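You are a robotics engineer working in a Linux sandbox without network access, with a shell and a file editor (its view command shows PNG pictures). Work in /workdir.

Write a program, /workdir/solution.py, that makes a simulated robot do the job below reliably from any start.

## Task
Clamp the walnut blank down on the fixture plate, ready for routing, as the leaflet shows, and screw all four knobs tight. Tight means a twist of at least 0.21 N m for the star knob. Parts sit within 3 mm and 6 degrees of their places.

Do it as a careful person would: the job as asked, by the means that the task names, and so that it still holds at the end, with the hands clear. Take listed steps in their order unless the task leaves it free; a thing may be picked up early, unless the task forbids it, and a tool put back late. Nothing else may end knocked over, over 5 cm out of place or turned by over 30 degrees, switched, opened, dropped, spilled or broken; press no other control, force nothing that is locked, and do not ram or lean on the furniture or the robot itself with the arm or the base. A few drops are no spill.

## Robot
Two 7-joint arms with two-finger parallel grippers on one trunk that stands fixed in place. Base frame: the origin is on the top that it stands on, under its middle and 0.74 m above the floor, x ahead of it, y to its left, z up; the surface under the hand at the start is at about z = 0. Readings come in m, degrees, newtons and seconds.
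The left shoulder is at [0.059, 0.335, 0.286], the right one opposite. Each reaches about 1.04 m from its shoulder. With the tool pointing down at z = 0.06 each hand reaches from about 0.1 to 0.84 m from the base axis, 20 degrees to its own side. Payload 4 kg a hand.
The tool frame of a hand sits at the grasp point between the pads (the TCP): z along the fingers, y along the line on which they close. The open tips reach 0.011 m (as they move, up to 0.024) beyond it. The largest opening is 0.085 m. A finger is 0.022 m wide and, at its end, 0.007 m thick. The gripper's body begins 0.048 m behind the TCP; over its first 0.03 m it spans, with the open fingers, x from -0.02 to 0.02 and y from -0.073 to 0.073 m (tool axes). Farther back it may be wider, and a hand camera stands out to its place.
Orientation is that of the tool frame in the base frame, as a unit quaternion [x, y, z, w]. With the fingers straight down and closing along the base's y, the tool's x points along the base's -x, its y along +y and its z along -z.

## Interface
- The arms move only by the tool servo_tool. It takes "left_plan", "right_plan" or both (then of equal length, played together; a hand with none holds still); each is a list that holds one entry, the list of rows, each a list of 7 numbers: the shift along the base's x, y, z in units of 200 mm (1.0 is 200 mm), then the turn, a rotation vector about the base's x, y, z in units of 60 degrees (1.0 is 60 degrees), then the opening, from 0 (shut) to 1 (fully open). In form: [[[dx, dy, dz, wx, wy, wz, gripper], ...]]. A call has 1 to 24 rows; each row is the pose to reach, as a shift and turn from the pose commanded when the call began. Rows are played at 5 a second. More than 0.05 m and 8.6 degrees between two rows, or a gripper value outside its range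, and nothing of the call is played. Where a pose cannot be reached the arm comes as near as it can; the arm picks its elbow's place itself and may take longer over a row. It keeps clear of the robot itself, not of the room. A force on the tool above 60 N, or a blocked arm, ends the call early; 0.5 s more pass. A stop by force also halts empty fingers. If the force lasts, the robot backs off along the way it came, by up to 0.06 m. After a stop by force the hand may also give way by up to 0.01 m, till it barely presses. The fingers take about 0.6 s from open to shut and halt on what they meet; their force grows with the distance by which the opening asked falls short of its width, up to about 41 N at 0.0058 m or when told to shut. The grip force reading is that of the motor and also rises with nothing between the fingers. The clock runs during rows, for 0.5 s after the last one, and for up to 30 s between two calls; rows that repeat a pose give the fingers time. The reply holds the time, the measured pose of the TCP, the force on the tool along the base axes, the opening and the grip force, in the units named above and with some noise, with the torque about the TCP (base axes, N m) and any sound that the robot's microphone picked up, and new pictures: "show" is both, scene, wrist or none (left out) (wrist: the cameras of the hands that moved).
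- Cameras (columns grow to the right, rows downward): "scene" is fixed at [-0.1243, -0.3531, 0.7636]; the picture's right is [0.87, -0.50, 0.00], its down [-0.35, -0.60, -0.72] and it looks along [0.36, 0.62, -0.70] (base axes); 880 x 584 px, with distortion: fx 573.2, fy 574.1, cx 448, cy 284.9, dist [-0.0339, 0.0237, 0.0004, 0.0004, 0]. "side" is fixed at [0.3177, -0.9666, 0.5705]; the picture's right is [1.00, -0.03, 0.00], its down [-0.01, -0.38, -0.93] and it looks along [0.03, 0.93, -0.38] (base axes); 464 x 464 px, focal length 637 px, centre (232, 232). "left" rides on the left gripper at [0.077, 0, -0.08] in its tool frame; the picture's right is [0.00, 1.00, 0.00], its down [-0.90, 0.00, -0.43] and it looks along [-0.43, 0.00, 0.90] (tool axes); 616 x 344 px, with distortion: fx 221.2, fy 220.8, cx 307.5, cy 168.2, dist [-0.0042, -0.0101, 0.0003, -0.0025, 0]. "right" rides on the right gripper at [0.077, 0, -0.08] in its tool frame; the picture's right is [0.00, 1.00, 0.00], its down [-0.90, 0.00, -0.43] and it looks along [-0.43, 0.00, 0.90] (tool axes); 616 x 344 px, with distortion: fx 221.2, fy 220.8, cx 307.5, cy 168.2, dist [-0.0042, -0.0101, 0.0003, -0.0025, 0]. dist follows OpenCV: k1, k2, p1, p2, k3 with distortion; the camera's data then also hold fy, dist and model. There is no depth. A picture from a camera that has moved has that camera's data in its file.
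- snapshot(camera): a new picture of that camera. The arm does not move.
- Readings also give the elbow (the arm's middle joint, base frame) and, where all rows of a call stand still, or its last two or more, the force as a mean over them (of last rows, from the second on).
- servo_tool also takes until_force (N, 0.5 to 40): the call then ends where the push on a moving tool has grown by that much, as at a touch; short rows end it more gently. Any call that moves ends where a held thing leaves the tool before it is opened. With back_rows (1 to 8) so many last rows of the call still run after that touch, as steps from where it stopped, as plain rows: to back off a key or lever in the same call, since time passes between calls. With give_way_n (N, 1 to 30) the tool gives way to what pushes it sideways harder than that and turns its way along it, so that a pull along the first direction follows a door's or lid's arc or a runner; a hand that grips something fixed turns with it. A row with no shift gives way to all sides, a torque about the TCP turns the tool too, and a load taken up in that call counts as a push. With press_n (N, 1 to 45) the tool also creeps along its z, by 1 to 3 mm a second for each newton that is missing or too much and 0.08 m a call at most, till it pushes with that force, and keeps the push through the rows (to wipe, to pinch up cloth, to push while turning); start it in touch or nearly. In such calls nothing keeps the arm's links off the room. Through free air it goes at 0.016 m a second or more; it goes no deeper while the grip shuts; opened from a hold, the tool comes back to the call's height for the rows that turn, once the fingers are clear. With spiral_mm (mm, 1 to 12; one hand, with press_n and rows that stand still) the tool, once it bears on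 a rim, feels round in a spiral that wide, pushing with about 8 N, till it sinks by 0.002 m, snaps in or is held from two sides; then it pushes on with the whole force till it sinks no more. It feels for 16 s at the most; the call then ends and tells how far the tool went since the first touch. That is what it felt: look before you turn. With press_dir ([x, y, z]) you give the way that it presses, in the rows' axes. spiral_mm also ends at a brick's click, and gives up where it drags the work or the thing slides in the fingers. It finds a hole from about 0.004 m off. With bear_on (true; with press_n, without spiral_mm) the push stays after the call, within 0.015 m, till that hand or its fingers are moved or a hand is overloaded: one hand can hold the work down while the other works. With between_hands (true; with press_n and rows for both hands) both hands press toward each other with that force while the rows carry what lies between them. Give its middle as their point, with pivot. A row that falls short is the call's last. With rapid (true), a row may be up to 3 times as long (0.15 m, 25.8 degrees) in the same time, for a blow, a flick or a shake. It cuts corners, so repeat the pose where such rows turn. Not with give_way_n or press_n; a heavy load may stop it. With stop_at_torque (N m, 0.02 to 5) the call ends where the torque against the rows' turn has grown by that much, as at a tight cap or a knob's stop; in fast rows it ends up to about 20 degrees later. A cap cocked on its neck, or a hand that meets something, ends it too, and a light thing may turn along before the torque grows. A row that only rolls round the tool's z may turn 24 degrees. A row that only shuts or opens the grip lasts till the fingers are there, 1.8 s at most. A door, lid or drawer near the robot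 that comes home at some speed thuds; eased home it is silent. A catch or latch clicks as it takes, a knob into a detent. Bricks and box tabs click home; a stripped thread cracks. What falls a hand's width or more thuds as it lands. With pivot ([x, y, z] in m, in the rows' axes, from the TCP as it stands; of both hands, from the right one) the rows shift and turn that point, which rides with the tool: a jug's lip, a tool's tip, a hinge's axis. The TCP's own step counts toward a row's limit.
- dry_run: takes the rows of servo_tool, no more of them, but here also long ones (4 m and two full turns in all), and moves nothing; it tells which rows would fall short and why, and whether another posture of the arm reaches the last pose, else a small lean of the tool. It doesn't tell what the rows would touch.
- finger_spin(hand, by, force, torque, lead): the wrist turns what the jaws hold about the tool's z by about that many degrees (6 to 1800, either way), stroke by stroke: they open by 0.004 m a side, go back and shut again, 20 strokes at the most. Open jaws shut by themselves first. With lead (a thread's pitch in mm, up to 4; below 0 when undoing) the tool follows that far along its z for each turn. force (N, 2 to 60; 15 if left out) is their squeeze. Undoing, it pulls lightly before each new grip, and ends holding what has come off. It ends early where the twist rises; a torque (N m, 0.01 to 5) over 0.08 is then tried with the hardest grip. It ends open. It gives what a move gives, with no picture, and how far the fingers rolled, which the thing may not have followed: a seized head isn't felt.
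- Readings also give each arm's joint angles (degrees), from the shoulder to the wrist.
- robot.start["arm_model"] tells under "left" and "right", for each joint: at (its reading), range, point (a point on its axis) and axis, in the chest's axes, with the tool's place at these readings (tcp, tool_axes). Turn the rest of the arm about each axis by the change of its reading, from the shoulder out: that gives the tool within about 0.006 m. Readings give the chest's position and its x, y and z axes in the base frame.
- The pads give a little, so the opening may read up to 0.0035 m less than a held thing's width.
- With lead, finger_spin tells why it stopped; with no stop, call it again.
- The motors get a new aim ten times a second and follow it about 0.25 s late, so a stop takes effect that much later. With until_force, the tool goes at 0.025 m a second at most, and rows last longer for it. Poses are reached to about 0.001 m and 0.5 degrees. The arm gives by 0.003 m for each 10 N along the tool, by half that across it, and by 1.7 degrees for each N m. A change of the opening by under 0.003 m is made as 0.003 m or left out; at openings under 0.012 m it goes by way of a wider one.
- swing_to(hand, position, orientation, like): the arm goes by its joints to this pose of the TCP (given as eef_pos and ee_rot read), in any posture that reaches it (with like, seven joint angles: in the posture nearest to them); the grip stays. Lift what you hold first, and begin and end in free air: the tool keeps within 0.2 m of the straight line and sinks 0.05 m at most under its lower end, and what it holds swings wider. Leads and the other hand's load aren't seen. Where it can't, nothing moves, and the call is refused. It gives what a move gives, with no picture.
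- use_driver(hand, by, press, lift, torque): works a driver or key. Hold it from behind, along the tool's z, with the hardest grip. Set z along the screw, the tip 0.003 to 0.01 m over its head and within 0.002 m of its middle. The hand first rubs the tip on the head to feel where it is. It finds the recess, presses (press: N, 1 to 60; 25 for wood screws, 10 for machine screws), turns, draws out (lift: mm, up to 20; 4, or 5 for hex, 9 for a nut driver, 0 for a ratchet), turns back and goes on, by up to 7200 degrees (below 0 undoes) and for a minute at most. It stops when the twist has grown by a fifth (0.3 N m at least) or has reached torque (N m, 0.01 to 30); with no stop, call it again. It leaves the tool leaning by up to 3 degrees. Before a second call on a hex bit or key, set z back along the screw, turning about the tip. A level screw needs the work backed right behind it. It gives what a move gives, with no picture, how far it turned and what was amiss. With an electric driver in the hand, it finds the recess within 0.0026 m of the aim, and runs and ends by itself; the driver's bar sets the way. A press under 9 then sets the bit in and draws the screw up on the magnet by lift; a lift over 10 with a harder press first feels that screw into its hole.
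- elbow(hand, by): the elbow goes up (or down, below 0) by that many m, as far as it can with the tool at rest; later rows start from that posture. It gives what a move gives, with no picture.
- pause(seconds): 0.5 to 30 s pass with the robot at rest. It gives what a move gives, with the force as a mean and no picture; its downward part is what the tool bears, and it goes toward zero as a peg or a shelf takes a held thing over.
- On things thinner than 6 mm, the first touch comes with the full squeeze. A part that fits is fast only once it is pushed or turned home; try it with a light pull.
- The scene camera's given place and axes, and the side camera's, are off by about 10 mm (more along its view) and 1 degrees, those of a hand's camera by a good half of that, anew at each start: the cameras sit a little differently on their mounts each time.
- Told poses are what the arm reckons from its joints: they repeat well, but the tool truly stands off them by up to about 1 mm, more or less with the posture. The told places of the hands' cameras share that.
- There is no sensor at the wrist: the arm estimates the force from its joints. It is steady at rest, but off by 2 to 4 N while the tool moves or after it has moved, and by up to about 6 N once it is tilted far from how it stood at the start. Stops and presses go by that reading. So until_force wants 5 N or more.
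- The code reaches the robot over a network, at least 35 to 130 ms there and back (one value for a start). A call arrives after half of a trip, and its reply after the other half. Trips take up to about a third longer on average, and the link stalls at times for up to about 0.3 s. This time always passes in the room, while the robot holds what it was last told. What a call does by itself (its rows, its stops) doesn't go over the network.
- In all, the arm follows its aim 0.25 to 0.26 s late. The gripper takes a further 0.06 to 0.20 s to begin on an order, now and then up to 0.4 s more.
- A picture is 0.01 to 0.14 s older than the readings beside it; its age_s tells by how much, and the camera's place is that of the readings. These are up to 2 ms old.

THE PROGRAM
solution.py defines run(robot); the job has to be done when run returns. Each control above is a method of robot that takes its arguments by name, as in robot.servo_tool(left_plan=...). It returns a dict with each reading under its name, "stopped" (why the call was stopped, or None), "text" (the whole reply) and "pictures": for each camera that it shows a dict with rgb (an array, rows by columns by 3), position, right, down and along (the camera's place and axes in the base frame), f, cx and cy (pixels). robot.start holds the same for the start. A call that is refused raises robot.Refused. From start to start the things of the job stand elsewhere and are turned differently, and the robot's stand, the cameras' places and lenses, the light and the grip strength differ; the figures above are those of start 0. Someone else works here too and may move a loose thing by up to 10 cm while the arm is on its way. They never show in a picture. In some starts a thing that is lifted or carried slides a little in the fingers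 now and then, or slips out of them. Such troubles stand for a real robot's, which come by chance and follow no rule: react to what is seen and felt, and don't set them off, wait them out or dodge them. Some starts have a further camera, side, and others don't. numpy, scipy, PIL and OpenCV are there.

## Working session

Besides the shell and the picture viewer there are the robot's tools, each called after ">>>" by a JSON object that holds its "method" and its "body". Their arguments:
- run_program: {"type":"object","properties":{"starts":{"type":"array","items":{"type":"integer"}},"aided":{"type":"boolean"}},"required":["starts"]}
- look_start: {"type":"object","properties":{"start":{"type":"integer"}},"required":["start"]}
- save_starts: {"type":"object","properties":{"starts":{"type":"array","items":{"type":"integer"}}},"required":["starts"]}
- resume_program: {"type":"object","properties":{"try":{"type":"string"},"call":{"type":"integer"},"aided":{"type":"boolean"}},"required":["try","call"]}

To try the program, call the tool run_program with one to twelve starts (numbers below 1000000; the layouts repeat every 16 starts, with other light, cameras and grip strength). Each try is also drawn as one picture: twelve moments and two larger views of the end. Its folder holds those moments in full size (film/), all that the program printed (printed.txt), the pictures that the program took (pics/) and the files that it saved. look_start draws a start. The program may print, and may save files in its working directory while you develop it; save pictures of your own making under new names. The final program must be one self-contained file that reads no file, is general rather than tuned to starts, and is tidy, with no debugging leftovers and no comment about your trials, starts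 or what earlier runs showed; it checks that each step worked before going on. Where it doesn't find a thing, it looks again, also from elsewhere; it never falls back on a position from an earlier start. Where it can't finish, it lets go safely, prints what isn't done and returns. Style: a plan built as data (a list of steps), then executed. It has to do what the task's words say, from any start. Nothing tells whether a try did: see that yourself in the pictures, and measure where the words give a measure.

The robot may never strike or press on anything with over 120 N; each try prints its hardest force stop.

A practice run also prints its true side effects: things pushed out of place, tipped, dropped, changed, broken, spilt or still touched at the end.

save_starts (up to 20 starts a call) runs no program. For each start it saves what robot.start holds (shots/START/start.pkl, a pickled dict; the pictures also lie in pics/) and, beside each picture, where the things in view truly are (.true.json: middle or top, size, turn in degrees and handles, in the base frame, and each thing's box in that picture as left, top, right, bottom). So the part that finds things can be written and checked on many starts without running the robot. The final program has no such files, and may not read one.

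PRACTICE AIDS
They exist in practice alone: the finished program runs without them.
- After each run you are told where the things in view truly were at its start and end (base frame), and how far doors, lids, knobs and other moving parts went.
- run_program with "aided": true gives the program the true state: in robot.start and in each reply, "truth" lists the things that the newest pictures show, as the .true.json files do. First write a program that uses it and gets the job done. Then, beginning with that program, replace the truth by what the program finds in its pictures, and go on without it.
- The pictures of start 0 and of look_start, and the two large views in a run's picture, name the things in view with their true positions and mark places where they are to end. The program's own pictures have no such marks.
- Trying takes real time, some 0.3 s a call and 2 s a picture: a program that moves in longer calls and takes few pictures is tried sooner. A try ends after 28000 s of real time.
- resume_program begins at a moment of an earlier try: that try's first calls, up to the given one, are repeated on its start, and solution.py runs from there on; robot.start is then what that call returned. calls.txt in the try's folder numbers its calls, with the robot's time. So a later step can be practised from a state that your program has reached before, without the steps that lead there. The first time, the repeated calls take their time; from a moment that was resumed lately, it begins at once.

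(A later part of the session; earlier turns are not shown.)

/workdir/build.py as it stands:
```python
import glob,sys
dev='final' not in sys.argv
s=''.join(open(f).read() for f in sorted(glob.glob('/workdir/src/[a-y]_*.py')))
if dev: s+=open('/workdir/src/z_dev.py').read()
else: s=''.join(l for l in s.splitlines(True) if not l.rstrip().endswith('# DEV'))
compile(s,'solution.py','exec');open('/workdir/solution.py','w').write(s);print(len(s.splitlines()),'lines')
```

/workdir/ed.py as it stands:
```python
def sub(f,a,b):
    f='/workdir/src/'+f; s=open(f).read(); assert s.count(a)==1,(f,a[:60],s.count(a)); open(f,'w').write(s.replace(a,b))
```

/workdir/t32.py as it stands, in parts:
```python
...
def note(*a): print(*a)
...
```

```bash
cd /workdir && cat src/j_job.py
```

```text
# ---------------------------------------------------------------- the job

ATTEMPTS = 16       # moves for one part, counting those that only turn it over
THREAD = 1.25 * MM
TWIST = 0.45        # N m, well over what counts as tight, since the arm only estimates it


@dataclass
class Load:
    """A part in the fingers."""
    thing: Thing
    hold: Hold
    grip: np.ndarray    # the part's pose in the tool's frame

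    def __post_init__(self):
        """The pads square and centre what they close on."""
        planned = inverse(self.hold.tool(np.eye(4)))
        off = difference(np.eye(4), self.grip @ inverse(planned))
        self.grip = nudged(np.eye(4), off * [1, 0, 1, 0, 1, 0]) @ planned

    def hold_as(self, hold):
        """Relabel the part by one of its symmetries, so that it is held as in hold."""
        self.grip, self.hold = self.grip @ self.hold.symmetry @ inverse(hold.symmetry), hold

    def points(self):
        return carry(self.grip, np.vstack([self.thing.shape.points[::4], self.thing.shape.corners]))

    def measure(self, view):
        """Take the grip from what the view shows of the part."""
        shape, start = self.thing.looks()
        start = search(shape, start, view, 0.004, [0])[1]
        seen = fit(shape, start, [view], spread(2, 1, 0.5, 0.2, 1.5, 0.5), view.tool, (), (3, 2, 1.5))
        note("   in hand", seen.support, difference(self.thing.pose, seen.pose) * [1e3, 1e3, 1e3, 57, 57, 57])  # DEV
        if seen.support > 0.5:
            self.thing.appear_at(seen.pose)
            self.grip = inverse(view.tool) @ self.thing.pose


class Job:
    """The actions that the plan's steps name."""

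    def __init__(self, robot):
        self.arms = Arms(robot)
        self.bench = Bench([chain.shoulder[:2] for chain in self.arms.chains.values()])
        self.views = [self.arms.view(hand) for hand in HANDS]
        cameras = {view.hand: inverse(view.tool) @ view.told for view in self.views}
        self.planner = Planner(self.arms, self.bench, cameras)
        self.active, self.load = "left", None

    # -- getting about

    def straighten(self, hand, beyond=40 * DEG):
        """Swing back an arm whose elbow has drifted from the upright posture that the planner reckons with."""
        arms = self.arms
        if np.abs(arms.joints(hand) - arms.upright(hand))[:3].max() > beyond:
            rise = self.planner.rise_to_swing(hand, self.load)
            note("   straighten", hand, np.degrees(arms.joints(hand)), rise, arms.reading["t"])  # DEV
            if rise is not None:
                with contextlib.suppress(Trouble):
                    arms.travel(hand, [raised(arms.tool(hand), rise)], 0.025)
                with contextlib.suppress(Trouble):
                    arms.swing(hand, arms.tool(hand))
            note("   straightened", np.degrees(arms.joints(hand)), arms.reading["t"])  # DEV

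    def go(self, hand, goal, look=True):
        """Take the hand and its load to goal, feeling the way near clutter. Returns a picture from there."""
        arms = self.arms
        for tries_left in (4, 3, 2, 1, 0):
            try:
                free, close = self.planner.route(hand, goal, self.load)
                halt, stride = self.planner.halt_to_swing(hand, free + close), 0.025 if self.load else 0.04
                if halt is not None:
                    note("   halt", halt, len(free))  # DEV
                    arms.travel(hand, free[:halt + 1], stride)
                    raise OutOfReach(f"the {hand} elbow is in the way")
                arms.travel(hand, free, stride, rest=1, look=look and not close)
                if close and arms.move(hand, close, 0.004, rest=1, look=look, until_force=10):
                    self.planner.avoid(hand, goal, 60)
                    arms.move(hand, [raised(arms.tool(hand), 0.04)], 0.015)
                    raise Trouble(f"something is in the way of the {hand} hand")
                return arms.view(hand) if look else None
            except OutOfReach:
                if not tries_left:
                    self.planner.avoid(hand, goal, 20)
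                    raise
                self.straighten(hand, 0.0)

    def park(self, hand):
        if flat_distance(self.arms.tool(hand), self.planner.parks[hand]) > 0.01:
            self.go(hand, self.planner.parks[hand], look=False)
            self.straighten(hand, 25 * DEG)

    def take_turn(self, hand):
        self.park(HANDS[hand == "left"])
        self.active = hand
        self.straighten(hand)

    def look_at(self, spot, distance, hands=HANDS, earlier=(), slant=0.0):
        """A picture of the spot by whichever of the hands gets the better one, or None."""
        for _ in range(3):
            choices = [(hand, *self.planner.vantage(hand, spot, distance, earlier, slant)) for hand in hands]
            hand, tool, cost = min(choices, key=lambda choice: choice[2] + 3 * (choice[0] != self.active))
            note("  vantage", hand, tool[:3, 3] * 1000, cost)  # DEV
            if np.isfinite(cost):
                self.take_turn(hand)
                self.arms.opening[hand] = OPEN
                with contextlib.suppress(Trouble):
                    return self.go(hand, tool)
            earlier, distance = [*earlier, tool], distance + 0.04
        return None

    # -- finding things

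    def find_plate(self):
        arms, bench = self.arms, self.bench
        for hand, side in (("right", -1), ("left", 1)):
            arms.swing(hand, pose((0.3, side * 0.36, 0.36), pointing_down(np.pi, 15 * DEG)))
            self.views.append(arms.look(hand))
        bench.plate = find_plate(self.views)
        for hand, x, y in (("left", 0.3, 0.1), ("left", 0.3, 0.42), ("right", 0.3, -0.1), ("right", 0.3, -0.42)):
            if bench.plate is None:
                self.views.append(arms.look(hand, [pose((x, y, 0.34), pointing_down(np.pi, 15 * DEG))]))
                bench.plate = find_plate(self.views[-1:])
        if bench.plate is None:
            raise Trouble("the fixture plate is not in sight")
        bench.plates = dict.fromkeys(HANDS, bench.plate)
        bench.map_room(self.views)
        self.planner.choose_parks()

    def survey(self, hand):
        """Calibrate the hand's camera on the plate, then look over that hand's side of the bench."""
        bench, views, sightings, doubt = self.bench, [], [], np.inf
        for distance in (0.3, 0.27, 0.3, 0.26, 0.34, 0.3):
            view = self.look_at(raised(bench.plate, PLATE_TOP * MM)[:3, 3], distance, [hand], [v.tool for v in views])
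            if view is None:
                continue
            views.append(view)
            seen = sight_plate(view, bench.plate, 0.03, np.arange(-2, 3, 2) * DEG)
            note("  sighting", seen.support, seen.visible, seen.pose[:3, 3] * 1000)  # DEV
            if seen.support > 0.65 and seen.visible > 0.45:
                sightings.append((view.told, seen))
                mount, bench.plates[hand], doubt = calibrate(sightings, bench.plate)
                note("  calibrated", hand, mount * [1e3, 1e3, 1e3, 57, 57, 57], bench.plates[hand][:3, 3] * 1000, yaw_of(bench.plates[hand]), doubt * 1000)  # DEV
            if len(sightings) >= 4 and doubt < 0.6 * MM:
                break
        if doubt > 2 * MM:
            raise Trouble(f"the {hand} camera gets no good view of the plate")
        self.arms.mounts[hand], bench.plate = mount, bench.plates["left"]
        for x, y in ((0.1, 0.3), (-0.15, 0.3), (-0.2, 0.0), (-0.15, -0.3), (0.0, -0.45), (0.15, -0.33)):
            spot = bench.plates[hand][:3, 3] + [x, y, 0]
            view = self.look_at(spot, 0.37, [hand]) if (spot[1] > 0.05) == (hand == "left") else None
            if view:
                views.append(view)
        self.views += views

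    def find_parts(self):
        bench = self.bench
        bench.map_room(self.views)
        for kind in ("strap", "knob", "blank", "pin", "block"):
            bench.find(kind, self.views)
        bench.map_clutter(self.views)
        for kind in filter(bench.missing, COUNTS):
            self.look_for(kind)
            bench.map_clutter(self.views)
        self.views.clear()

    def look_for(self, kind):
        """Look for the missing parts of that kind from three sides: where one was lost, then all round the plate."""
        bench = self.bench
        spots, bench.lost[kind] = bench.lost[kind] * 2, []
        spots += [bench.plate[:3, 3] + [x, y, 0] for y in (0.3, -0.3, 0.0) for x in (-0.15, 0.12)]
        for spot in spots:
            for _ in range(2 * bench.missing(kind)):
                views = []
                for distance, slant in ((0.24, 0), (0.22, 40 * DEG), (0.22, 40 * DEG)):
                    views += filter(None, [self.look_at(spot, distance, HANDS, [view.tool for view in views], slant)])
                thing = None if bench.find_in_slot(kind, views, spot) else bench.stray(kind, views, spot)
                if thing and np.linalg.norm((thing.middle - spot)[:2]) < 0.06:
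                    bench.things.append(thing)
                if not bench.missing(kind):
                    return
                if thing is None:
                    break
                spot = thing.middle
        raise Lost(f"a {kind} is not in sight")

    # -- handling parts

    def assemble(self, kind, number):
        """Move parts of that kind until so many are seated, and try again where that goes wrong."""
        bench = self.bench
        for attempts_left in range(ATTEMPTS, -1, -1):
            for missing in filter(bench.missing, COUNTS):
                self.look_for(missing)
            if COUNTS[kind] - len(bench.loose(kind)) >= number:
                return
            try:
                if attempts_left:
                    self.advance(kind)
            except Trouble as trouble:
                note(" TROUBLE", trouble)  # DEV
                print(f"Trying again: {trouble}.")
                self.empty_hand()
        raise Trouble(f"a {kind} would not go to its place")

    def advance(self, kind):
        """Make the best next move for a part of that kind. Where there is none, have them looked at afresh."""
        move = self.planner.next_move(kind, self.active)
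        if move is None:
            for thing in self.bench.loose(kind):
                self.bench.forget(thing, thing.middle)
            raise Trouble(f"no hand can bring a {kind} to its place")
        if isinstance(move, Slide):
            note(" move slide", kind, move.hand, move.thing.middle * 1000, move.shift * 1000, move.cost, move.tool[:3, 2])  # DEV
            return self.slide(move)
        note(" move", move.thing.kind, move.take.hand, move.thing.middle * 1000, "->", (move.goal.pose if isinstance(move.goal, Slot) else move.goal)[:3, 3] * 1000, "cost %.1f" % move.cost, "lean", [round(np.degrees(np.arccos(-t[2, 2]))) for t in [move.take.tool(move.thing.pose)]], move.take.grasp.width * 1000, move.take.opening * 1000, "" if isinstance(move.goal, Slot) else "to tilt %.0f" % np.degrees(np.arccos(np.clip(move.goal[2, 2], -1, 1))))  # DEV
        if not self.pick(move.thing, move.take):
            return self.fasten(*self.bench.slot_round(move.thing))
        if isinstance(move.goal, Slot):
            return self.fasten(move.goal, self.seat(move.leave, move.goal))
        return self.set_down(move.leave, move.goal)

    def hover(self, thing, hold):
        """Look at the part from just above it. Returns the tool's pose for the grasp."""
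        arms, bench, hand, before = self.arms, self.bench, hold.hand, thing.pose
        self.take_turn(hand)
        if arms.gap(hand) > hold.opening + 3 * MM:
            arms.set_opening(hand, hold.opening)
        arms.opening[hand] = hold.opening
        view = self.go(hand, raised(hold.tool(before), HOVER))
        if not bench.refit(thing, view):
            bench.forget(thing, thing.middle)
            raise Trouble(f"the {thing.kind} is no longer where it was")
        if np.linalg.norm(difference(before, thing.pose)[3:]) > 20 * DEG:
            raise Trouble(f"the {thing.kind} lies another way round")
        if bench.follow_moves(view, thing):
            raise Trouble("a part nearby has been moved")
        tool = hold.closing(thing.pose)
        if not arms.can_reach(hand, tool):
            self.planner.avoid(hand, tool, 60)
            raise Trouble(f"the {hand} arm cannot get to the {thing.kind} that way")
        return tool

    def pick(self, thing, hold):
        """Take the part and lift it a little. Returns whether it came along, which a knob on its thread does not."""
        arms, hand, tool = self.arms, hold.hand, self.hover(thing, hold)
        arms.travel(hand, [raised(tool, HOVER), raised(tool, 0.05)], 0.02)
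        arms.move(hand, [tool], 0.005, rest=1, until_force=10)
        note("   at grasp", difference(tool, arms.tool(hand)) * [1e3, 1e3, 1e3, 57, 57, 57])  # DEV
        if np.linalg.norm(arms.tool(hand)[:3, 3] - tool[:3, 3]) < 2.5 * MM:
            arms.set_opening(hand, 0.0)
            note("   gap", arms.gap(hand) * 1000, hold.grasp.width * 1000)  # DEV
            if -4.5 * MM < arms.gap(hand) - hold.grasp.width < 3.5 * MM:
                self.load, arms.held = Load(thing, hold, inverse(arms.tool(hand)) @ thing.pose), arms.gap(hand)
                return not arms.move(hand, [raised(arms.tool(hand), 0.018)], 0.005, until_force=16)
            arms.set_opening(hand, hold.opening)
        before, view = thing.pose, arms.look(hand, [raised(arms.tool(hand), HOVER)], 0.02)
        if not self.bench.refit(thing, view):
            self.bench.forget(thing, thing.middle)
            raise Trouble(f"the {thing.kind} was moved")
        if flat_distance(before, thing.pose) < 3 * MM:
            self.planner.avoid(hand, tool)
        raise Trouble(f"the fingers did not get round the {thing.kind}")

    def bring_over(self, goal, height):
        """Carry the part to that height over goal, and see whether it has slid down in the fingers."""
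        load = self.load
        view = self.go(self.active, raised(goal @ inverse(load.grip), height))
        load.thing.pose = view.tool @ load.grip
        slide = best_shift(*load.thing.looks(), view, UP, -0.014, 0.002, self.bench.solids(load.thing))
        note("   slide", load.thing.kind, slide * 1000)  # DEV
        if slide < -1.5 * MM:
            load.thing.pose = raised(load.thing.pose, slide)
            load.grip = inverse(view.tool) @ load.thing.pose
        return view

    def seat(self, hold, slot):
        """Put the held part into the slot. Returns the part's pose there."""
        arms, bench, load, hand = self.arms, self.bench, self.load, self.active
        load.hold_as(hold)
        for attempt in range(3):
            view = self.bring_over(bench.plates[hand] @ slot.pose, slot.entry + 0.016)
            if attempt:
                load.measure(view)
            goal = bench.aim(slot, view, 1.0 if attempt else 0.5)
            tool = goal @ inverse(load.grip)
            above = raised(tool, slot.entry + 0.005)
            arms.travel(hand, [raised(above, 0.005), above], 0.005)
            arms.settle(hand, above)
            if self.start_thread(tool) if slot.kind == "knob" else self.insert(tool, 3 + attempt):
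                return goal
            arms.travel(hand, [raised(arms.tool(hand), 0.012 + max(tool[2, 3] - arms.tool(hand)[2, 3], 0))], 0.005)
        self.planner.avoid(hand, tool)
        raise Trouble(f"the {slot.kind} does not go home")

    def fasten(self, slot, goal):
        """Screw the part down if it is a knob, let go of it and make sure that it sits at goal."""
        load = self.load
        tight = slot.kind != "knob" or self.screw(goal @ inverse(load.grip))
        view = self.release(goal)
        if not (self.sits(load.thing, view) and tight):
            self.bench.forget(load.thing, goal[:3, 3])
            raise Trouble(f"the {slot.kind} does not sit as it should")
        slot.thing = load.thing

    def lower(self, tool, force):
        """Go down to the pose or till the part touches. Returns how far above the pose that is."""
        self.arms.move(self.active, [raised(tool, -0.0015)], 0.0025, until_force=force)
        note("   down", difference(tool, self.arms.tool(self.active)) * [1e3, 1e3, 1e3, 57, 57, 57], self.arms.reading["stopped"] and "touched")  # DEV
        return self.arms.tool(self.active)[2, 3] - tool[2, 3]

    def insert(self, tool, spiral):
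        """Lower the part, and feel round in a spiral where it bears on a rim. Returns whether it went in."""
        arms, short, before = self.arms, self.lower(tool, 9), np.inf
        while 2.5 * MM < short < before - 3 * MM:
            arms.play(self.active, [arms.tool(self.active)] * 4, press_n=10, spiral_mm=spiral, press_dir=[0, 0, -1])
            short, before = arms.tool(self.active)[2, 3] - tool[2, 3], short
            note("   spiral", difference(tool, arms.tool(self.active)) * [1e3, 1e3, 1e3, 57, 57, 57], arms.reading["stopped"])  # DEV
        return abs(short) < 3.5 * MM and flat_distance(arms.tool(self.active), tool) < 7 * MM

    def start_thread(self, tool):
        """Set the knob on its stud and give it a first turn. Returns whether it then withstands a light pull."""
        arms, hand = self.arms, self.active
        self.lower(tool, 8)
        start = arms.tool(hand)
        rolls = [start @ flat_pose(0, 0, 0, degrees * DEG) for degrees in (0, 0, *range(15, 151, 15))]
        arms.play(hand, rolls, press_n=5, press_dir=[0, 0, -1])
        turned = arms.tool(hand)
        withstood = arms.move(hand, [raised(turned, 0.016)], 0.0015, until_force=12)
        note("   pull", (turned - tool)[:3, 3] * 1000, (arms.tool(hand) - turned)[:3, 3] * 1000, arms.reading[hand + "_ft_force"])  # DEV
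        return bool(withstood)

    def screw(self, tool):
        """Turn the knob down the stud. Returns whether it bore the twist twice running."""
        arms, hand, bore = self.arms, self.active, False
        arms.held, height = None, arms.tool(hand)[2, 3] - tool[2, 3]
        for _ in range(8):
            stopped = arms.call("finger_spin", hand=hand, by=1800, lead=THREAD / MM, torque=TWIST, force=20)
            rolled = abs(arms.reading.get("fingers rolled", 0)) / 360
            arms.opening[hand], height = max(arms.gap(hand), 0.044), max(height - rolled * THREAD, 0.0)
            note("   spin", (arms.tool(hand)[:3, 3] - tool[:3, 3]) * 1000, arms.reading["t"], arms.reading["fingers rolled"], arms.reading["strokes"], arms.gap(hand) * 1000)  # DEV
            bore_before, bore = bore, "torque asked for" in (stopped or "")
            if bore and bore_before and rolled < 0.1:
                return True
            if stopped and not bore:
                arms.set_opening(hand, arms.opening[hand])
                arms.travel(hand, [raised(arms.tool(hand), 0.045)], 0.015)
                self.straighten(hand, 0.0)
                self.go(hand, raised(tool, height + 0.03), look=False)
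                arms.move(hand, [raised(tool, height)], 0.004, until_force=8)
        return False

    def slide(self, way):
        """Draw a part along under the shut fingertips."""
        arms, hand, thing = self.arms, way.hand, way.thing
        self.take_turn(hand)
        self.planner.avoid(hand, way.tool, 15)
        arms.set_opening(hand, 0.0)
        self.go(hand, raised(way.tool, 0.03), look=False)
        touched = arms.move(hand, [raised(way.tool, -0.006)], 0.004, until_force=7)
        note("   slide touch", (arms.tool(hand) - way.tool)[:3, 3] * 1000)  # DEV
        if touched and arms.tool(hand)[2, 3] - way.tool[2, 3] < 0.008:
            arms.move(hand, [shifted(arms.tool(hand), way.shift)], 0.005, press_n=7, press_dir=[0, 0, -1])
            thing.pose = shifted(thing.pose, way.shift)
        if not self.bench.refit(thing, arms.look(hand, [raised(arms.tool(hand), HOVER)], 0.02)):
            self.bench.forget(thing, thing.middle)

    def set_down(self, hold, goal):
        """Stand the held part on the bench."""
        load = self.load
        load.hold_as(hold)
        self.bring_over(goal, 0.02)
        tool = goal @ inverse(load.grip)
        self.arms.travel(self.active, [raised(tool, 0.01)], 0.005)
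        self.lower(tool, 7)
        view, load.thing.leaning = self.release(goal), False
        if not (at_rest(load.thing) and self.bench.refit(load.thing, view)):
            self.bench.forget(load.thing, goal[:3, 3])

    def release(self, goal):
        """Let go of the part at goal, draw back and take a picture."""
        arms, hand, load = self.arms, self.active, self.load
        arms.held, self.load, load.thing.pose = None, None, goal
        arms.set_opening(hand, max(load.hold.opening, arms.opening[hand]))
        return arms.look(hand, [raised(arms.tool(hand), 0.055)], 0.015)

    def sits(self, thing, view):
        """Whether the part is in its place, by that view or else by a second one from elsewhere."""
        if self.bench.shows(thing, view):
            return True
        view = self.look_at(thing.middle, 0.2, [self.active], [view.tool])
        return view is not None and self.bench.shows(thing, view)

    def empty_hand(self):
        """After a mishap: stand what is held on a free spot, or else on what lies below, and open the fingers."""
        arms, hand = self.arms, self.active
        if self.load and arms.held:
            with contextlib.suppress(Trouble):
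                self.set_down(*self.planner.resting_place(self.load.thing, self.load.hold))
        if self.load:
            tool, thing, holding = arms.tool(hand), self.load.thing, arms.held
            self.load = arms.held = None
            self.bench.forget(thing, tool[:3, 3])
            if holding:
                arms.move(hand, [raised(tool, 0.03 - tool[2, 3])], 0.005, until_force=7)
                arms.set_opening(hand, arms.gap(hand) + 0.012)
                arms.move(hand, [raised(tool, 0.03)], 0.015)

    def inspect(self):
        """Make sure from above that every part is still in its place."""
        doubted, tools = [slot.thing for slot in self.bench.slots], []
        for distance in (0.22, 0.22, 0.26):
            view = self.look_at(raised(self.bench.plate, 0.05)[:3, 3], distance, earlier=tools) if doubted else None
            if view:
                tools.append(view.tool)
                doubted = [thing for thing in doubted if not self.bench.shows(thing, view)]
        if doubted:
            raise Trouble(f"a {doubted[0].kind} does not show in its place")

    def withdraw(self):
        """Let go of whatever is held and take both hands away from the work."""
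        with contextlib.suppress(Trouble):
            self.empty_hand()
        for hand in (self.active, HANDS[self.active == "left"]):
            if hand in self.planner.parks:
                with contextlib.suppress(Trouble):
                    self.park(hand)


PLAN = ([("find the fixture plate", Job.find_plate, ())]
        + [(f"survey the bench with the {hand} hand", Job.survey, (hand,)) for hand in HANDS]
        + [("find the parts", Job.find_parts, ())]
        + [(f"fit {kind} {number} of {count}", Job.assemble, (kind, number))
           for kind, count in COUNTS.items() for number in range(1, count + 1)]
        + [("check the finished work", Job.inspect, ())])


def run(robot):
    job = Job(robot)
    for number, (_, action, arguments) in enumerate(PLAN):
        note("STEP", _, job.arms.reading["t"]); checkpoint(job, number)  # DEV
        try:
            action(job, *arguments)
        except Trouble as trouble:
            print(f"Stopped: {trouble}. Not done: {', '.join(step[0] for step in PLAN[number:])}.")
            break
    else:
        print("The blank is clamped and all four knobs are tight.")
    job.withdraw()
```

```bash
cd /workdir && cat src/f_arms.py && sed -n 1,60p src/a_base.py && cat src/z_dev.py
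```

```text
# ---------------------------------------------------------------- the arms

class Arms:
    """Readings, pictures and moves of the two arms."""

    def __init__(self, robot):
        self.robot, self.reading = robot, robot.start
        chest = np.array(robot.start["chest position"])
        self.chains = {hand: Chain(robot.start["arm_model"][hand], chest) for hand in HANDS}
        self.mounts = {hand: np.zeros(6) for hand in HANDS}
        self.opening = dict.fromkeys(HANDS, OPEN)
        self.held = None    # the gap of the fingers while they carry a part

    def tool(self, hand):
        return pose(self.reading[f"{hand}_eef_pos"], Rotation.from_quat(self.reading[f"{hand}_ee_rot"]).as_matrix())

    def joints(self, hand):
        return np.radians(self.reading[f"{hand}_joint angles"])

    def gap(self, hand):
        return float(np.clip(self.reading[f"{hand}_finger_gap"], 0, OPEN))

    def call(self, control, **arguments):
        try:
            self.reading = getattr(self.robot, control)(**arguments)
        except self.robot.Refused as refusal:
            raise Trouble(f"{control} was refused: {refusal}") from None
        trace(self, control, arguments)  # DEV
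        return self.reading["stopped"]

    def view(self, hand):
        """The hand's picture in the latest reply."""
        solids = []
        for side in HANDS:
            links = self.chains[side].links(self.joints(side))[0]
            solids += [rod(links[k], links[k + 1], ARM_RADIUS) for k in range(3 if side == hand else 4)]
            if side != hand:
                solids += [solid.at(self.tool(side)) for solid in finger_solids(OPEN) + [PALM] + HOUSINGS[:4]]
        picture = self.reading["pictures"].get(hand) or self.robot.snapshot(camera=hand)["pictures"][hand]
        return View(picture, hand, self.tool(hand), self.gap(hand), self.mounts, solids)

    def rows(self, hand, tools, base):
        rows = [[*(tool[:3, 3] - base[:3, 3]) / 0.2, *turn_vector(tool[:3, :3] @ base[:3, :3].T) / (60 * DEG),
                 self.opening[hand] / OPEN] for tool in tools]
        return {f"{hand}_plan": [np.array(rows).tolist()]}

    def can_reach(self, hand, tool):
        trace(self, "dry_run", self.rows(hand, [tool], self.tool(hand)))  # DEV
        return "fall short" not in self.robot.dry_run(**self.rows(hand, [tool], self.tool(hand)))["text"]

    def settle(self, hand, tool):
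        """Work off what is left between the tool's reading and the pose."""
        for _ in range(3):
            if np.linalg.norm((self.tool(hand) - tool)[:2, 3]) > 0.35 * MM:
                self.play(hand, [tool] * 2)
                note("    settle", (self.tool(hand) - tool)[:3, 3] * 1000)  # DEV

    def play(self, hand, tools, look=False, **options):
        """Play one row for each tool pose. Returns why the arm stopped early, or None."""
        tools, base = list(tools), self.tool(hand)
        while tools:
            some, tools = tools[:22], tools[22:]
            stopped = self.call("servo_tool", show="wrist" if look and not tools else "none",
                                **self.rows(hand, some, base), **options)
            if self.held and self.gap(hand) < self.held - 6 * MM:
                self.held = None
                raise Trouble("the part slipped out of the fingers")
            if "out of reach" in self.reading["text"]:
                raise OutOfReach(f"the {hand} arm fell short")
            if stopped:
                return stopped
            base = some[-1]
        return None

    def move(self, hand, path, stride=0.04, rest=0, **options):
        """Follow the path in rows of at most stride, and stand still for rest rows at its end."""
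        tools = spaced([self.tool(hand)] + list(path), stride, 7.8 * DEG)
        return self.play(hand, tools + tools[-1:] * rest, **options)

    def travel(self, hand, path, stride=0.04, **options):
        """Follow the path through free air."""
        if self.move(hand, path, stride, **options):
            raise Trouble(f"the {hand} arm was stopped: {self.reading['stopped']}")

    def look(self, hand, path=(), stride=0.04):
        """Follow the path through free air and take a picture at its end."""
        self.travel(hand, list(path) or [self.tool(hand)], stride, rest=1, look=True)
        return self.view(hand)

    def set_opening(self, hand, opening):
        self.opening[hand] = min(opening, OPEN)
        self.play(hand, [self.tool(hand)] * 2)

    def upright(self, hand):
        """The joint angles that give the tool's present pose with the elbow upright."""
        return self.chains[hand].solve(self.tool(hand))[0][0]

    def swing(self, hand, tool):
        """Go to the pose by the joints, into the posture with the elbow upright."""
        joints = self.chains[hand].solve(tool)[0][0]
        if self.call("swing_to", hand=hand, position=tool[:3, 3].tolist(), like=np.degrees(joints).tolist(),
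                     orientation=Rotation.from_matrix(tool[:3, :3]).as_quat().tolist()):
            raise Trouble(f"the {hand} arm was stopped: {self.reading['stopped']}")


def spaced(path, stride, swivel):
    """Poses along the path, after its first, at even steps of at most stride and swivel."""
    steps = [(b[:3, 3] - a[:3, 3], turn_vector(b[:3, :3] @ a[:3, :3].T)) for a, b in zip(path, path[1:])]
    marks = np.cumsum([0] + [max(np.linalg.norm(shift) / stride, np.linalg.norm(spin) / swivel, 1e-9)
                             for shift, spin in steps])
    poses = []
    for mark in np.linspace(0, marks[-1], int(marks[-1]) + 2)[1:]:
        k = min(np.searchsorted(marks, mark), len(steps)) - 1
        share = (mark - marks[k]) / (marks[k + 1] - marks[k])
        poses.append(pose(path[k][:3, 3] + share * steps[k][0], turn(share * steps[k][1]) @ path[k][:3, :3]))
    return poses
"""Clamp the walnut blank on the fixture plate: pins, blank, heel blocks, straps, knobs.

Poses are 4x4 matrices in the base frame, lengths are metres, and angles are
radians unless a name or a comment says degrees.
"""
import contextlib
import functools
import itertools
from dataclasses import dataclass

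import cv2
import numpy as np
from scipy.optimize import least_squares
from scipy.spatial import ConvexHull
from scipy.spatial.distance import cdist
from scipy.spatial.transform import Rotation

MM = 0.001
DEG = np.pi / 180
HANDS = ("left", "right")
X, Y, UP = np.eye(3)


class Trouble(Exception):
    """A step did not go as planned."""


class OutOfReach(Trouble):
    """An arm has fallen short of a pose."""


class Lost(Trouble):
    """A part is nowhere to be seen."""


# ---------------------------------------------------------------- poses

def pose(position=(0, 0, 0), rotation=None):
    out = np.eye(4)
    out[:3, 3] = position
    if rotation is not None:
        out[:3, :3] = rotation
    return out


def turn(vector):
    return Rotation.from_rotvec(vector).as_matrix()


def turn_vector(rotation):
    return Rotation.from_matrix(rotation).as_rotvec()


def flat_pose(x, y, z=0.0, yaw=0.0):
    return pose((x, y, z), turn(UP * yaw))


def inverse(frame):
    return pose(-frame[:3, :3].T @ frame[:3, 3], frame[:3, :3].T)



import pickle, time, traceback
np.set_printoptions(precision=2, suppress=True, linewidth=170)
_TRACE = []
def yaw_of(P): return round(float(np.degrees(np.arctan2(P[1, 0], P[0, 0]))), 1)
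def note(*a):
    with open("notes.txt", "a") as f: print("#%d" % len(_TRACE), *[round(float(x), 2) if isinstance(x, (float, np.floating)) else x for x in a], file=f)
def trace(arms, control, arguments):
    r = dict(arms.reading); r["pictures"] = {k: {a: b for a, b in p.items() if a != "rgb"} for k, p in r.get("pictures", {}).items()}
    r["control"], r["arguments"], r["cpu"] = control, arguments, time.process_time()
    if control == "dry_run": r["pictures"], r["stopped"] = {}, None
    _TRACE.append(r)
    if r["stopped"] or "sound" in r["text"].lower(): note("      call", control, r["stopped"], [l for l in r["text"].split("\n") if "sound" in l.lower()])
def checkpoint(job, number):
    b = job.bench
    state = dict(call=len(_TRACE), number=number, mounts={h: m.copy() for h, m in job.arms.mounts.items()}, plate=b.plate, plates=dict(b.plates), walls=b.walls,
                 leaflet=b.leaflet and b.leaflet.pose, holder=b.holder and b.holder.pose, things=[(t.kind, t.pose) for t in b.things],
                 slots=[b.things.index(s.thing) if s.thing else None for s in b.slots], parks=job.planner.parks, active=job.active, opening=dict(job.arms.opening),
                 clutter=np.packbits((b.clutter.votes[..., 0] == 0) & (b.clutter.votes[..., 1] >= 2)))
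    _STATES.append(state)
_STATES = []
_RESUME = None
def _restore(robot):
    import base64, zlib
    start, st = pickle.loads(zlib.decompress(base64.b64decode(_RESUME)))
    for k in ("arm_model", "chest position"): robot.start.setdefault(k, start[k])
    robot.start.setdefault("pictures", {})
    job = Job(robot); b = job.bench
    for h in HANDS: job.arms.mounts[h] = st["mounts"][h]
    b.plate, b.plates, b.walls = st["plate"], st["plates"], st["walls"]
    b.leaflet = None if st["leaflet"] is None else Thing("leaflet", st["leaflet"]); b.holder = None if st["holder"] is None else Thing("holder", st["holder"])
    b.things = [Thing(k, p) for k, p in st["things"]]
    for sl, i in zip(b.slots, st["slots"]): sl.thing = None if i is None else b.things[i]
    v = b.clutter.votes; v[..., 1] = 2 * np.unpackbits(st["clutter"])[:v[..., 0].size].reshape(v.shape[:-1])
    job.planner.parks, job.active, job.arms.opening = st["parks"], st["active"], st["opening"]
    return job, st["number"]
_run = run
def run(robot):
    t = time.time()
    global Job, PLAN
    try:
        if _RESUME:
            job, number = _restore(robot); PLAN = [(w, a if k >= number else lambda *x: None, x) for k, (w, a, x) in enumerate(PLAN)]
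            Job = type("Job", (Job,), {"__new__": lambda cls, robot: job})
        _run(robot)
    except Exception: note(traceback.format_exc()); print(traceback.format_exc()[-600:])
    finally:
        start = dict(robot.start); start["pictures"] = {k: {a: b for a, b in p.items() if a != "rgb"} for k, p in start["pictures"].items()}
        pickle.dump((start, _TRACE, _STATES), open("trace.pkl", "wb")); print("real %.0f cpu %.0f sim %.0f" % (time.time() - t, time.process_time(), _TRACE[-1]["t"] if _TRACE else 0))
```

```bash
cd /workdir && python3 - <<'E'
from ed import sub
sub('j_job.py','''            action(job, *arguments)
        except Trouble as trouble:
''','''            action(job, *arguments)
        except Exception as trouble:    # whatever has gone wrong, the hands still have to let go
            note(traceback.format_exc())  # DEV
''')
E
tail -22 src/j_job.py; python3 build.py
```

```text
PLAN = ([("find the fixture plate", Job.find_plate, ())]
        + [(f"survey the bench with the {hand} hand", Job.survey, (hand,)) for hand in HANDS]
        + [("find the parts", Job.find_parts, ())]
        + [(f"fit {kind} {number} of {count}", Job.assemble, (kind, number))
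           for kind, count in COUNTS.items() for number in range(1, count + 1)]
        + [("check the finished work", Job.inspect, ())])


def run(robot):
    job = Job(robot)
    for number, (_, action, arguments) in enumerate(PLAN):
        note("STEP", _, job.arms.reading["t"]); checkpoint(job, number)  # DEV
        try:
            action(job, *arguments)
        except Exception as trouble:    # whatever has gone wrong, the hands still have to let go
            note(traceback.format_exc())  # DEV
            print(f"Stopped: {trouble}. Not done: {', '.join(step[0] for step in PLAN[number:])}.")
            break
    else:
        print("The blank is clamped and all four knobs are tight.")
    job.withdraw()
2383 lines
```

>>> {"method": "run_program", "body": {"starts": [193,197,199,200,201], "aided": false}}

```text
start 193: the program ran to its end; ended at 1280 s after 285 calls; force stops 0; side effects: none; picture: runs/028_start193/film.png
truly, at the start (base frame, m): locating pin middle [0.21, 0.286, 0.029], turned -90.0 degrees; locating pin middle [0.21, 0.234, 0.029], turned -90.0 degrees; walnut blank middle [0.343, 0.337, 0.01], turned 18.0 degrees; heel block middle [0.072, 0.055, 0.017], turned -160.0 degrees; strap clamp middle [0.23, -0.238, 0.006], turned -58.0 degrees; heel block middle [0.07, 0.112, 0.017], turned 33.0 degrees; strap clamp middle [0.114, -0.176, 0.006], turned 39.0 degrees; heel block middle [0.515, 0.257, 0.017], turned -157.0 degrees; strap clamp middle [0.113, -0.03, 0.006], turned 74.0 degrees; heel block middle [0.185, 0.144, 0.017], turned -87.0 degrees; strap clamp middle [0.357, -0.196, 0.006], turned -102.0 degrees; star knob middle [0.382, -0.349, 0.014], turned -79.0 degrees; star knob middle [0.202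, -0.344, 0.014], turned 43.0 degrees; star knob middle [0.296, -0.342, 0.014], turned 47.0 degrees; star knob middle [0.563, -0.296, 0.014], turned 77.0 degrees; steel liner middle [0.4, -0.478, 0.064], turned -90.0 degrees
truly, at the end (base frame, m): locating pin middle [0.32, -0.114, 0.035], turned -112.0 degrees; locating pin middle [0.32, 0.054, 0.035], turned -112.0 degrees; walnut blank middle [0.32, -0.03, 0.034], turned -90.0 degrees; heel block middle [0.24, 0.015, 0.033], turned 90.0 degrees; strap clamp middle [0.374, 0.015, 0.049], turned -90.0 degrees; heel block middle [0.4, -0.075, 0.033], turned 90.0 degrees; strap clamp middle [0.266, -0.075, 0.049], turned 90.0 degrees; heel block middle [0.24, -0.075, 0.033], turned -90.0 degrees; strap clamp middle [0.266, 0.015, 0.049], turned 90.0 degrees; heel block middle [0.4, 0.015, 0.033], turned 90.0 degrees; strap clamp middle [0.374, -0.075, 0.049], turned -91.0 degrees; star knob middle [0.272, 0.015, 0.068], turned 4.0 degrees; star knob middle [0.368, 0.015, 0.068], turned 89.0 degrees; star knob middle [0.272, -0.075, 0.068], turned 81.0 degrees; star knob middle [0.368, -0.075, 0.068], turned -61.0 degrees; pale stave middle [0.213, -0.595, 0.067], turned -180.0 degrees
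The blank is clamped and all four knobs are tight.
real 1369 cpu 97 sim 1280

start 197: the program ran to its end; ended at 1255 s after 282 calls; force stops 0; side effects: none; picture: runs/028_start197/film.png
truly, at the start (base frame, m): locating pin middle [0.21, 0.286, 0.029], turned -90.0 degrees; locating pin middle [0.21, 0.234, 0.029], turned -90.0 degrees; walnut blank middle [0.34, 0.172, 0.01], turned 1.0 degrees; heel block middle [0.157, 0.076, 0.017], turned -101.0 degrees; strap clamp middle [0.082, -0.003, 0.006], turned 179.0 degrees; heel block middle [0.162, 0.231, 0.017], turned 119.0 degrees; strap clamp middle [0.284, -0.21, 0.006], turned -155.0 degrees; heel block middle [0.296, 0.414, 0.017], turned 13.0 degrees; strap clamp middle [0.15, -0.083, 0.006], turned -65.0 degrees; heel block middle [0.292, 0.274, 0.017], turned 8.0 degrees; strap clamp middle [0.44, 0.029, 0.006], turned 176.0 degrees; star knob middle [0.139, -0.002, 0.014], turned 146.0 degrees; star knob middle [0.604, -0.341, 0.014], turned -113.0 degrees; star knob middle [0.544, -0.31, 0.014], turned -73.0 degrees; star knob middle [0.364, -0.332, 0.014], turned 33.0 degrees; fixture leaflet middle [0.575, -0.033, 0.133], turned -91.0 degrees
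truly, at the end (base frame, m): locating pin middle [0.32, -0.114, 0.035], turned -113.0 degrees; locating pin middle [0.32, 0.054, 0.035], turned -113.0 degrees; walnut blank middle [0.32, -0.03, 0.034], turned 90.0 degrees; heel block middle [0.24, 0.015, 0.033], turned -90.0 degrees; strap clamp middle [0.266, 0.014, 0.049], turned 90.0 degrees; heel block middle [0.4, -0.075, 0.033], turned 90.0 degrees; strap clamp middle [0.374, 0.015, 0.049], turned -89.0 degrees; heel block middle [0.24, -0.075, 0.033], turned 90.0 degrees; strap clamp middle [0.266, -0.076, 0.049], turned 90.0 degrees; heel block middle [0.4, 0.015, 0.033], turned -90.0 degrees; strap clamp middle [0.374, -0.076, 0.049], turned -90.0 degrees; star knob middle [0.368, 0.015, 0.068], turned 155.0 degrees; star knob middle [0.272, -0.075, 0.068], turned 78.0 degrees; star knob middle [0.368, -0.075, 0.068], turned -111.0 degrees; star knob middle [0.272, 0.015, 0.068], turned 144.0 degrees; pale stave middle [0.213, -0.595, 0.067], turned -180.0 degrees
The blank is clamped and all four knobs are tight.
real 1379 cpu 111 sim 1254

start 199: the program ran to its end; ended at 1243 s after 282 calls; force stops 0; side effects: none; picture: runs/028_start199/film.png
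truly, at the start (base frame, m): locating pin middle [0.21, 0.386, 0.029], turned -90.0 degrees; locating pin middle [0.21, 0.334, 0.029], turned -90.0 degrees; walnut blank middle [0.314, 0.524, 0.01], turned 144.0 degrees; heel block middle [0.44, 0.119, 0.017], turned -76.0 degrees; strap clamp middle [0.368, -0.135, 0.006], turned 110.0 degrees; heel block middle [0.409, 0.267, 0.017], turned 113.0 degrees; strap clamp middle [0.11, 0.059, 0.006], turned 55.0 degrees; heel block middle [0.365, 0.351, 0.017], turned -23.0 degrees; strap clamp middle [0.452, -0.287, 0.006], turned -28.0 degrees; heel block middle [0.256, 0.244, 0.017], turned -100.0 degrees; strap clamp middle [0.275, -0.256, 0.006], turned -171.0 degrees; star knob middle [0.286, -0.092, 0.014], turned 65.0 degrees; star knob middle [0.372, -0.23, 0.014], turned -33.0 degrees; star knob middle [0.233, -0.151, 0.014], turned -46.0 degrees; star knob middle [0.104, -0.178, 0.014], turned 97.0 degrees; fixture leaflet middle [0.57, 0.073, 0.133], turned -89.0 degrees
truly, at the end (base frame, m): locating pin middle [0.32, -0.014, 0.035], turned -53.0 degrees; locating pin middle [0.32, 0.153, 0.035], turned -89.0 degrees; walnut blank middle [0.319, 0.069, 0.034], turned 90.0 degrees; heel block middle [0.24, 0.025, 0.033], turned 90.0 degrees; strap clamp middle [0.374, 0.115, 0.049], turned -90.0 degrees; heel block middle [0.4, 0.025, 0.033], turned -89.0 degrees; strap clamp middle [0.266, 0.115, 0.049], turned 89.0 degrees; heel block middle [0.4, 0.115, 0.033], turned -90.0 degrees; strap clamp middle [0.266, 0.025, 0.049], turned 90.0 degrees; heel block middle [0.24, 0.115, 0.033], turned -90.0 degrees; strap clamp middle [0.374, 0.026, 0.049], turned -90.0 degrees; star knob middle [0.368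, 0.115, 0.068], turned 166.0 degrees; star knob middle [0.272, 0.115, 0.068], turned -24.0 degrees; star knob middle [0.368, 0.025, 0.068], turned 26.0 degrees; star knob middle [0.272, 0.025, 0.068], turned 141.0 degrees; pale stave middle [0.213, -0.495, 0.067], turned -180.0 degrees
The blank is clamped and all four knobs are tight.
real 1402 cpu 96 sim 1242

start 200: the program ran to its end; ended at 1295 s after 294 calls; force stops 0; side effects: none; picture: runs/028_start200/film.png
truly, at the start (base frame, m): locating pin middle [0.21, 0.286, 0.029], turned -90.0 degrees; locating pin middle [0.21, 0.234, 0.029], turned -90.0 degrees; walnut blank middle [0.391, 0.299, 0.01], turned -7.0 degrees; heel block middle [0.391, 0.187, 0.017], turned 172.0 degrees; strap clamp middle [0.094, -0.124, 0.006], turned 162.0 degrees; heel block middle [0.198, 0.365, 0.017], turned 73.0 degrees; strap clamp middle [0.497, -0.258, 0.006], turned -56.0 degrees; heel block middle [0.136, 0.221, 0.017], turned -52.0 degrees; strap clamp middle [0.207, -0.18, 0.006], turned 85.0 degrees; heel block middle [0.365, 0.135, 0.017], turned -42.0 degrees; strap clamp middle [0.148, -0.266, 0.006], turned -162.0 degrees; star knob middle [0.222, -0.37, 0.014], turned 157.0 degrees; star knob middle [0.413, -0.273, 0.014], turned 9.0 degrees; star knob middle [0.241, -0.234, 0.014], turned 38.0 degrees; star knob middle [0.365, -0.341, 0.014], turned -102.0 degrees; fixture leaflet middle [0.561, 0.02, 0.133], turned -88.0 degrees
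truly, at the end (base frame, m): locating pin middle [0.32, -0.114, 0.035], turned -112.0 degrees; locating pin middle [0.32, 0.054, 0.035], turned -112.0 degrees; walnut blank middle [0.321, -0.029, 0.034], turned 90.0 degrees; heel block middle [0.4, 0.015, 0.033], turned 90.0 degrees; strap clamp middle [0.374, 0.015, 0.049], turned -91.0 degrees; heel block middle [0.24, -0.075, 0.033], turned 90.0 degrees; strap clamp middle [0.266, 0.014, 0.049], turned 90.0 degrees; heel block middle [0.24, 0.015, 0.033], turned -90.0 degrees; strap clamp middle [0.267, -0.075, 0.049], turned 89.0 degrees; heel block middle [0.4, -0.075, 0.033], turned -90.0 degrees; strap clamp middle [0.374, -0.075, 0.049], turned -91.0 degrees; star knob middle [0.368, -0.075, 0.068], turned 57.0 degrees; star knob middle [0.272, -0.075, 0.068], turned 74.0 degrees; star knob middle [0.368, 0.015, 0.068], turned 96.0 degrees; star knob middle [0.272, 0.015, 0.068], turned 16.0 degrees; pale stave middle [0.213, -0.595, 0.067], turned -180.0 degrees
The blank is clamped and all four knobs are tight.
real 1346 cpu 117 sim 1295

start 201: the program ran to its end; ended at 1199 s after 273 calls; force stops 0; side effects: none; picture: runs/028_start201/film.png
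truly, at the start (base frame, m): locating pin middle [0.21, 0.386, 0.029], turned -90.0 degrees; locating pin middle [0.21, 0.334, 0.029], turned -90.0 degrees; walnut blank middle [0.08, 0.157, 0.01], turned 169.0 degrees; heel block middle [0.329, 0.401, 0.017], turned -11.0 degrees; strap clamp middle [0.139, -0.217, 0.006], turned -68.0 degrees; heel block middle [0.395, 0.285, 0.017], turned -171.0 degrees; strap clamp middle [0.483, -0.212, 0.006], turned 24.0 degrees; heel block middle [0.364, 0.236, 0.017], turned 18.0 degrees; strap clamp middle [0.363, -0.187, 0.006], turned -42.0 degrees; heel block middle [0.48, 0.44, 0.017], turned 97.0 degrees; strap clamp middle [0.316, -0.101, 0.006], turned 106.0 degrees; star knob middle [0.175, -0.001, 0.014], turned 99.0 degrees; star knob middle [0.516, -0.304, 0.014], turned 105.0 degrees; star knob middle [0.228, -0.151, 0.014], turned 163.0 degrees; star knob middle [0.139, -0.074, 0.014], turned -44.0 degrees; fixture leaflet middle [0.584, 0.07, 0.133], turned -90.0 degrees
truly, at the end (base frame, m): locating pin middle [0.32, -0.014, 0.035], turned -46.0 degrees; locating pin middle [0.32, 0.154, 0.035], turned -90.0 degrees; walnut blank middle [0.32, 0.071, 0.034], turned 90.0 degrees; heel block middle [0.24, 0.115, 0.033], turned -90.0 degrees; strap clamp middle [0.266, 0.115, 0.049], turned 90.0 degrees; heel block middle [0.4, 0.115, 0.033], turned 90.0 degrees; strap clamp middle [0.374, 0.025, 0.049], turned -90.0 degrees; heel block middle [0.4, 0.025, 0.033], turned -90.0 degrees; strap clamp middle [0.374, 0.115, 0.049], turned -90.0 degrees; heel block middle [0.24, 0.025, 0.033], turned 89.0 degrees; strap clamp middle [0.267, 0.025, 0.049], turned 90.0 degrees; star knob middle [0.272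, 0.025, 0.068], turned 85.0 degrees; star knob middle [0.272, 0.115, 0.068], turned -158.0 degrees; star knob middle [0.368, 0.025, 0.068], turned -148.0 degrees; star knob middle [0.368, 0.115, 0.068], turned 39.0 degrees; pale stave middle [0.213, -0.495, 0.067], turned -180.0 degrees
The blank is clamped and all four knobs are tight.
real 1287 cpu 97 sim 1199
```

```bash
cd /workdir && for d in runs/028_*; do echo == $d; ls $d | tr '\n' ' '; echo; grep -E "TROUBLE|Traceback|sound" $d/notes.txt | cut -c1-200 | sort | uniq -c | sort -rn | head -8; done; tail -5 runs/028_start193/printed.txt
```

```text
== runs/028_start193
calls.txt film film.png notes.txt pics printed.txt solution.py trace.pkl 
== runs/028_start197
calls.txt film film.png notes.txt pics printed.txt solution.py trace.pkl 
== runs/028_start199
calls.txt film film.png notes.txt pics printed.txt solution.py trace.pkl 
== runs/028_start200
calls.txt film film.png notes.txt pics printed.txt solution.py trace.pkl 
== runs/028_start201
calls.txt film film.png notes.txt pics printed.txt solution.py trace.pkl 
The blank is clamped and all four knobs are tight.
real 1369 cpu 97 sim 1280
```

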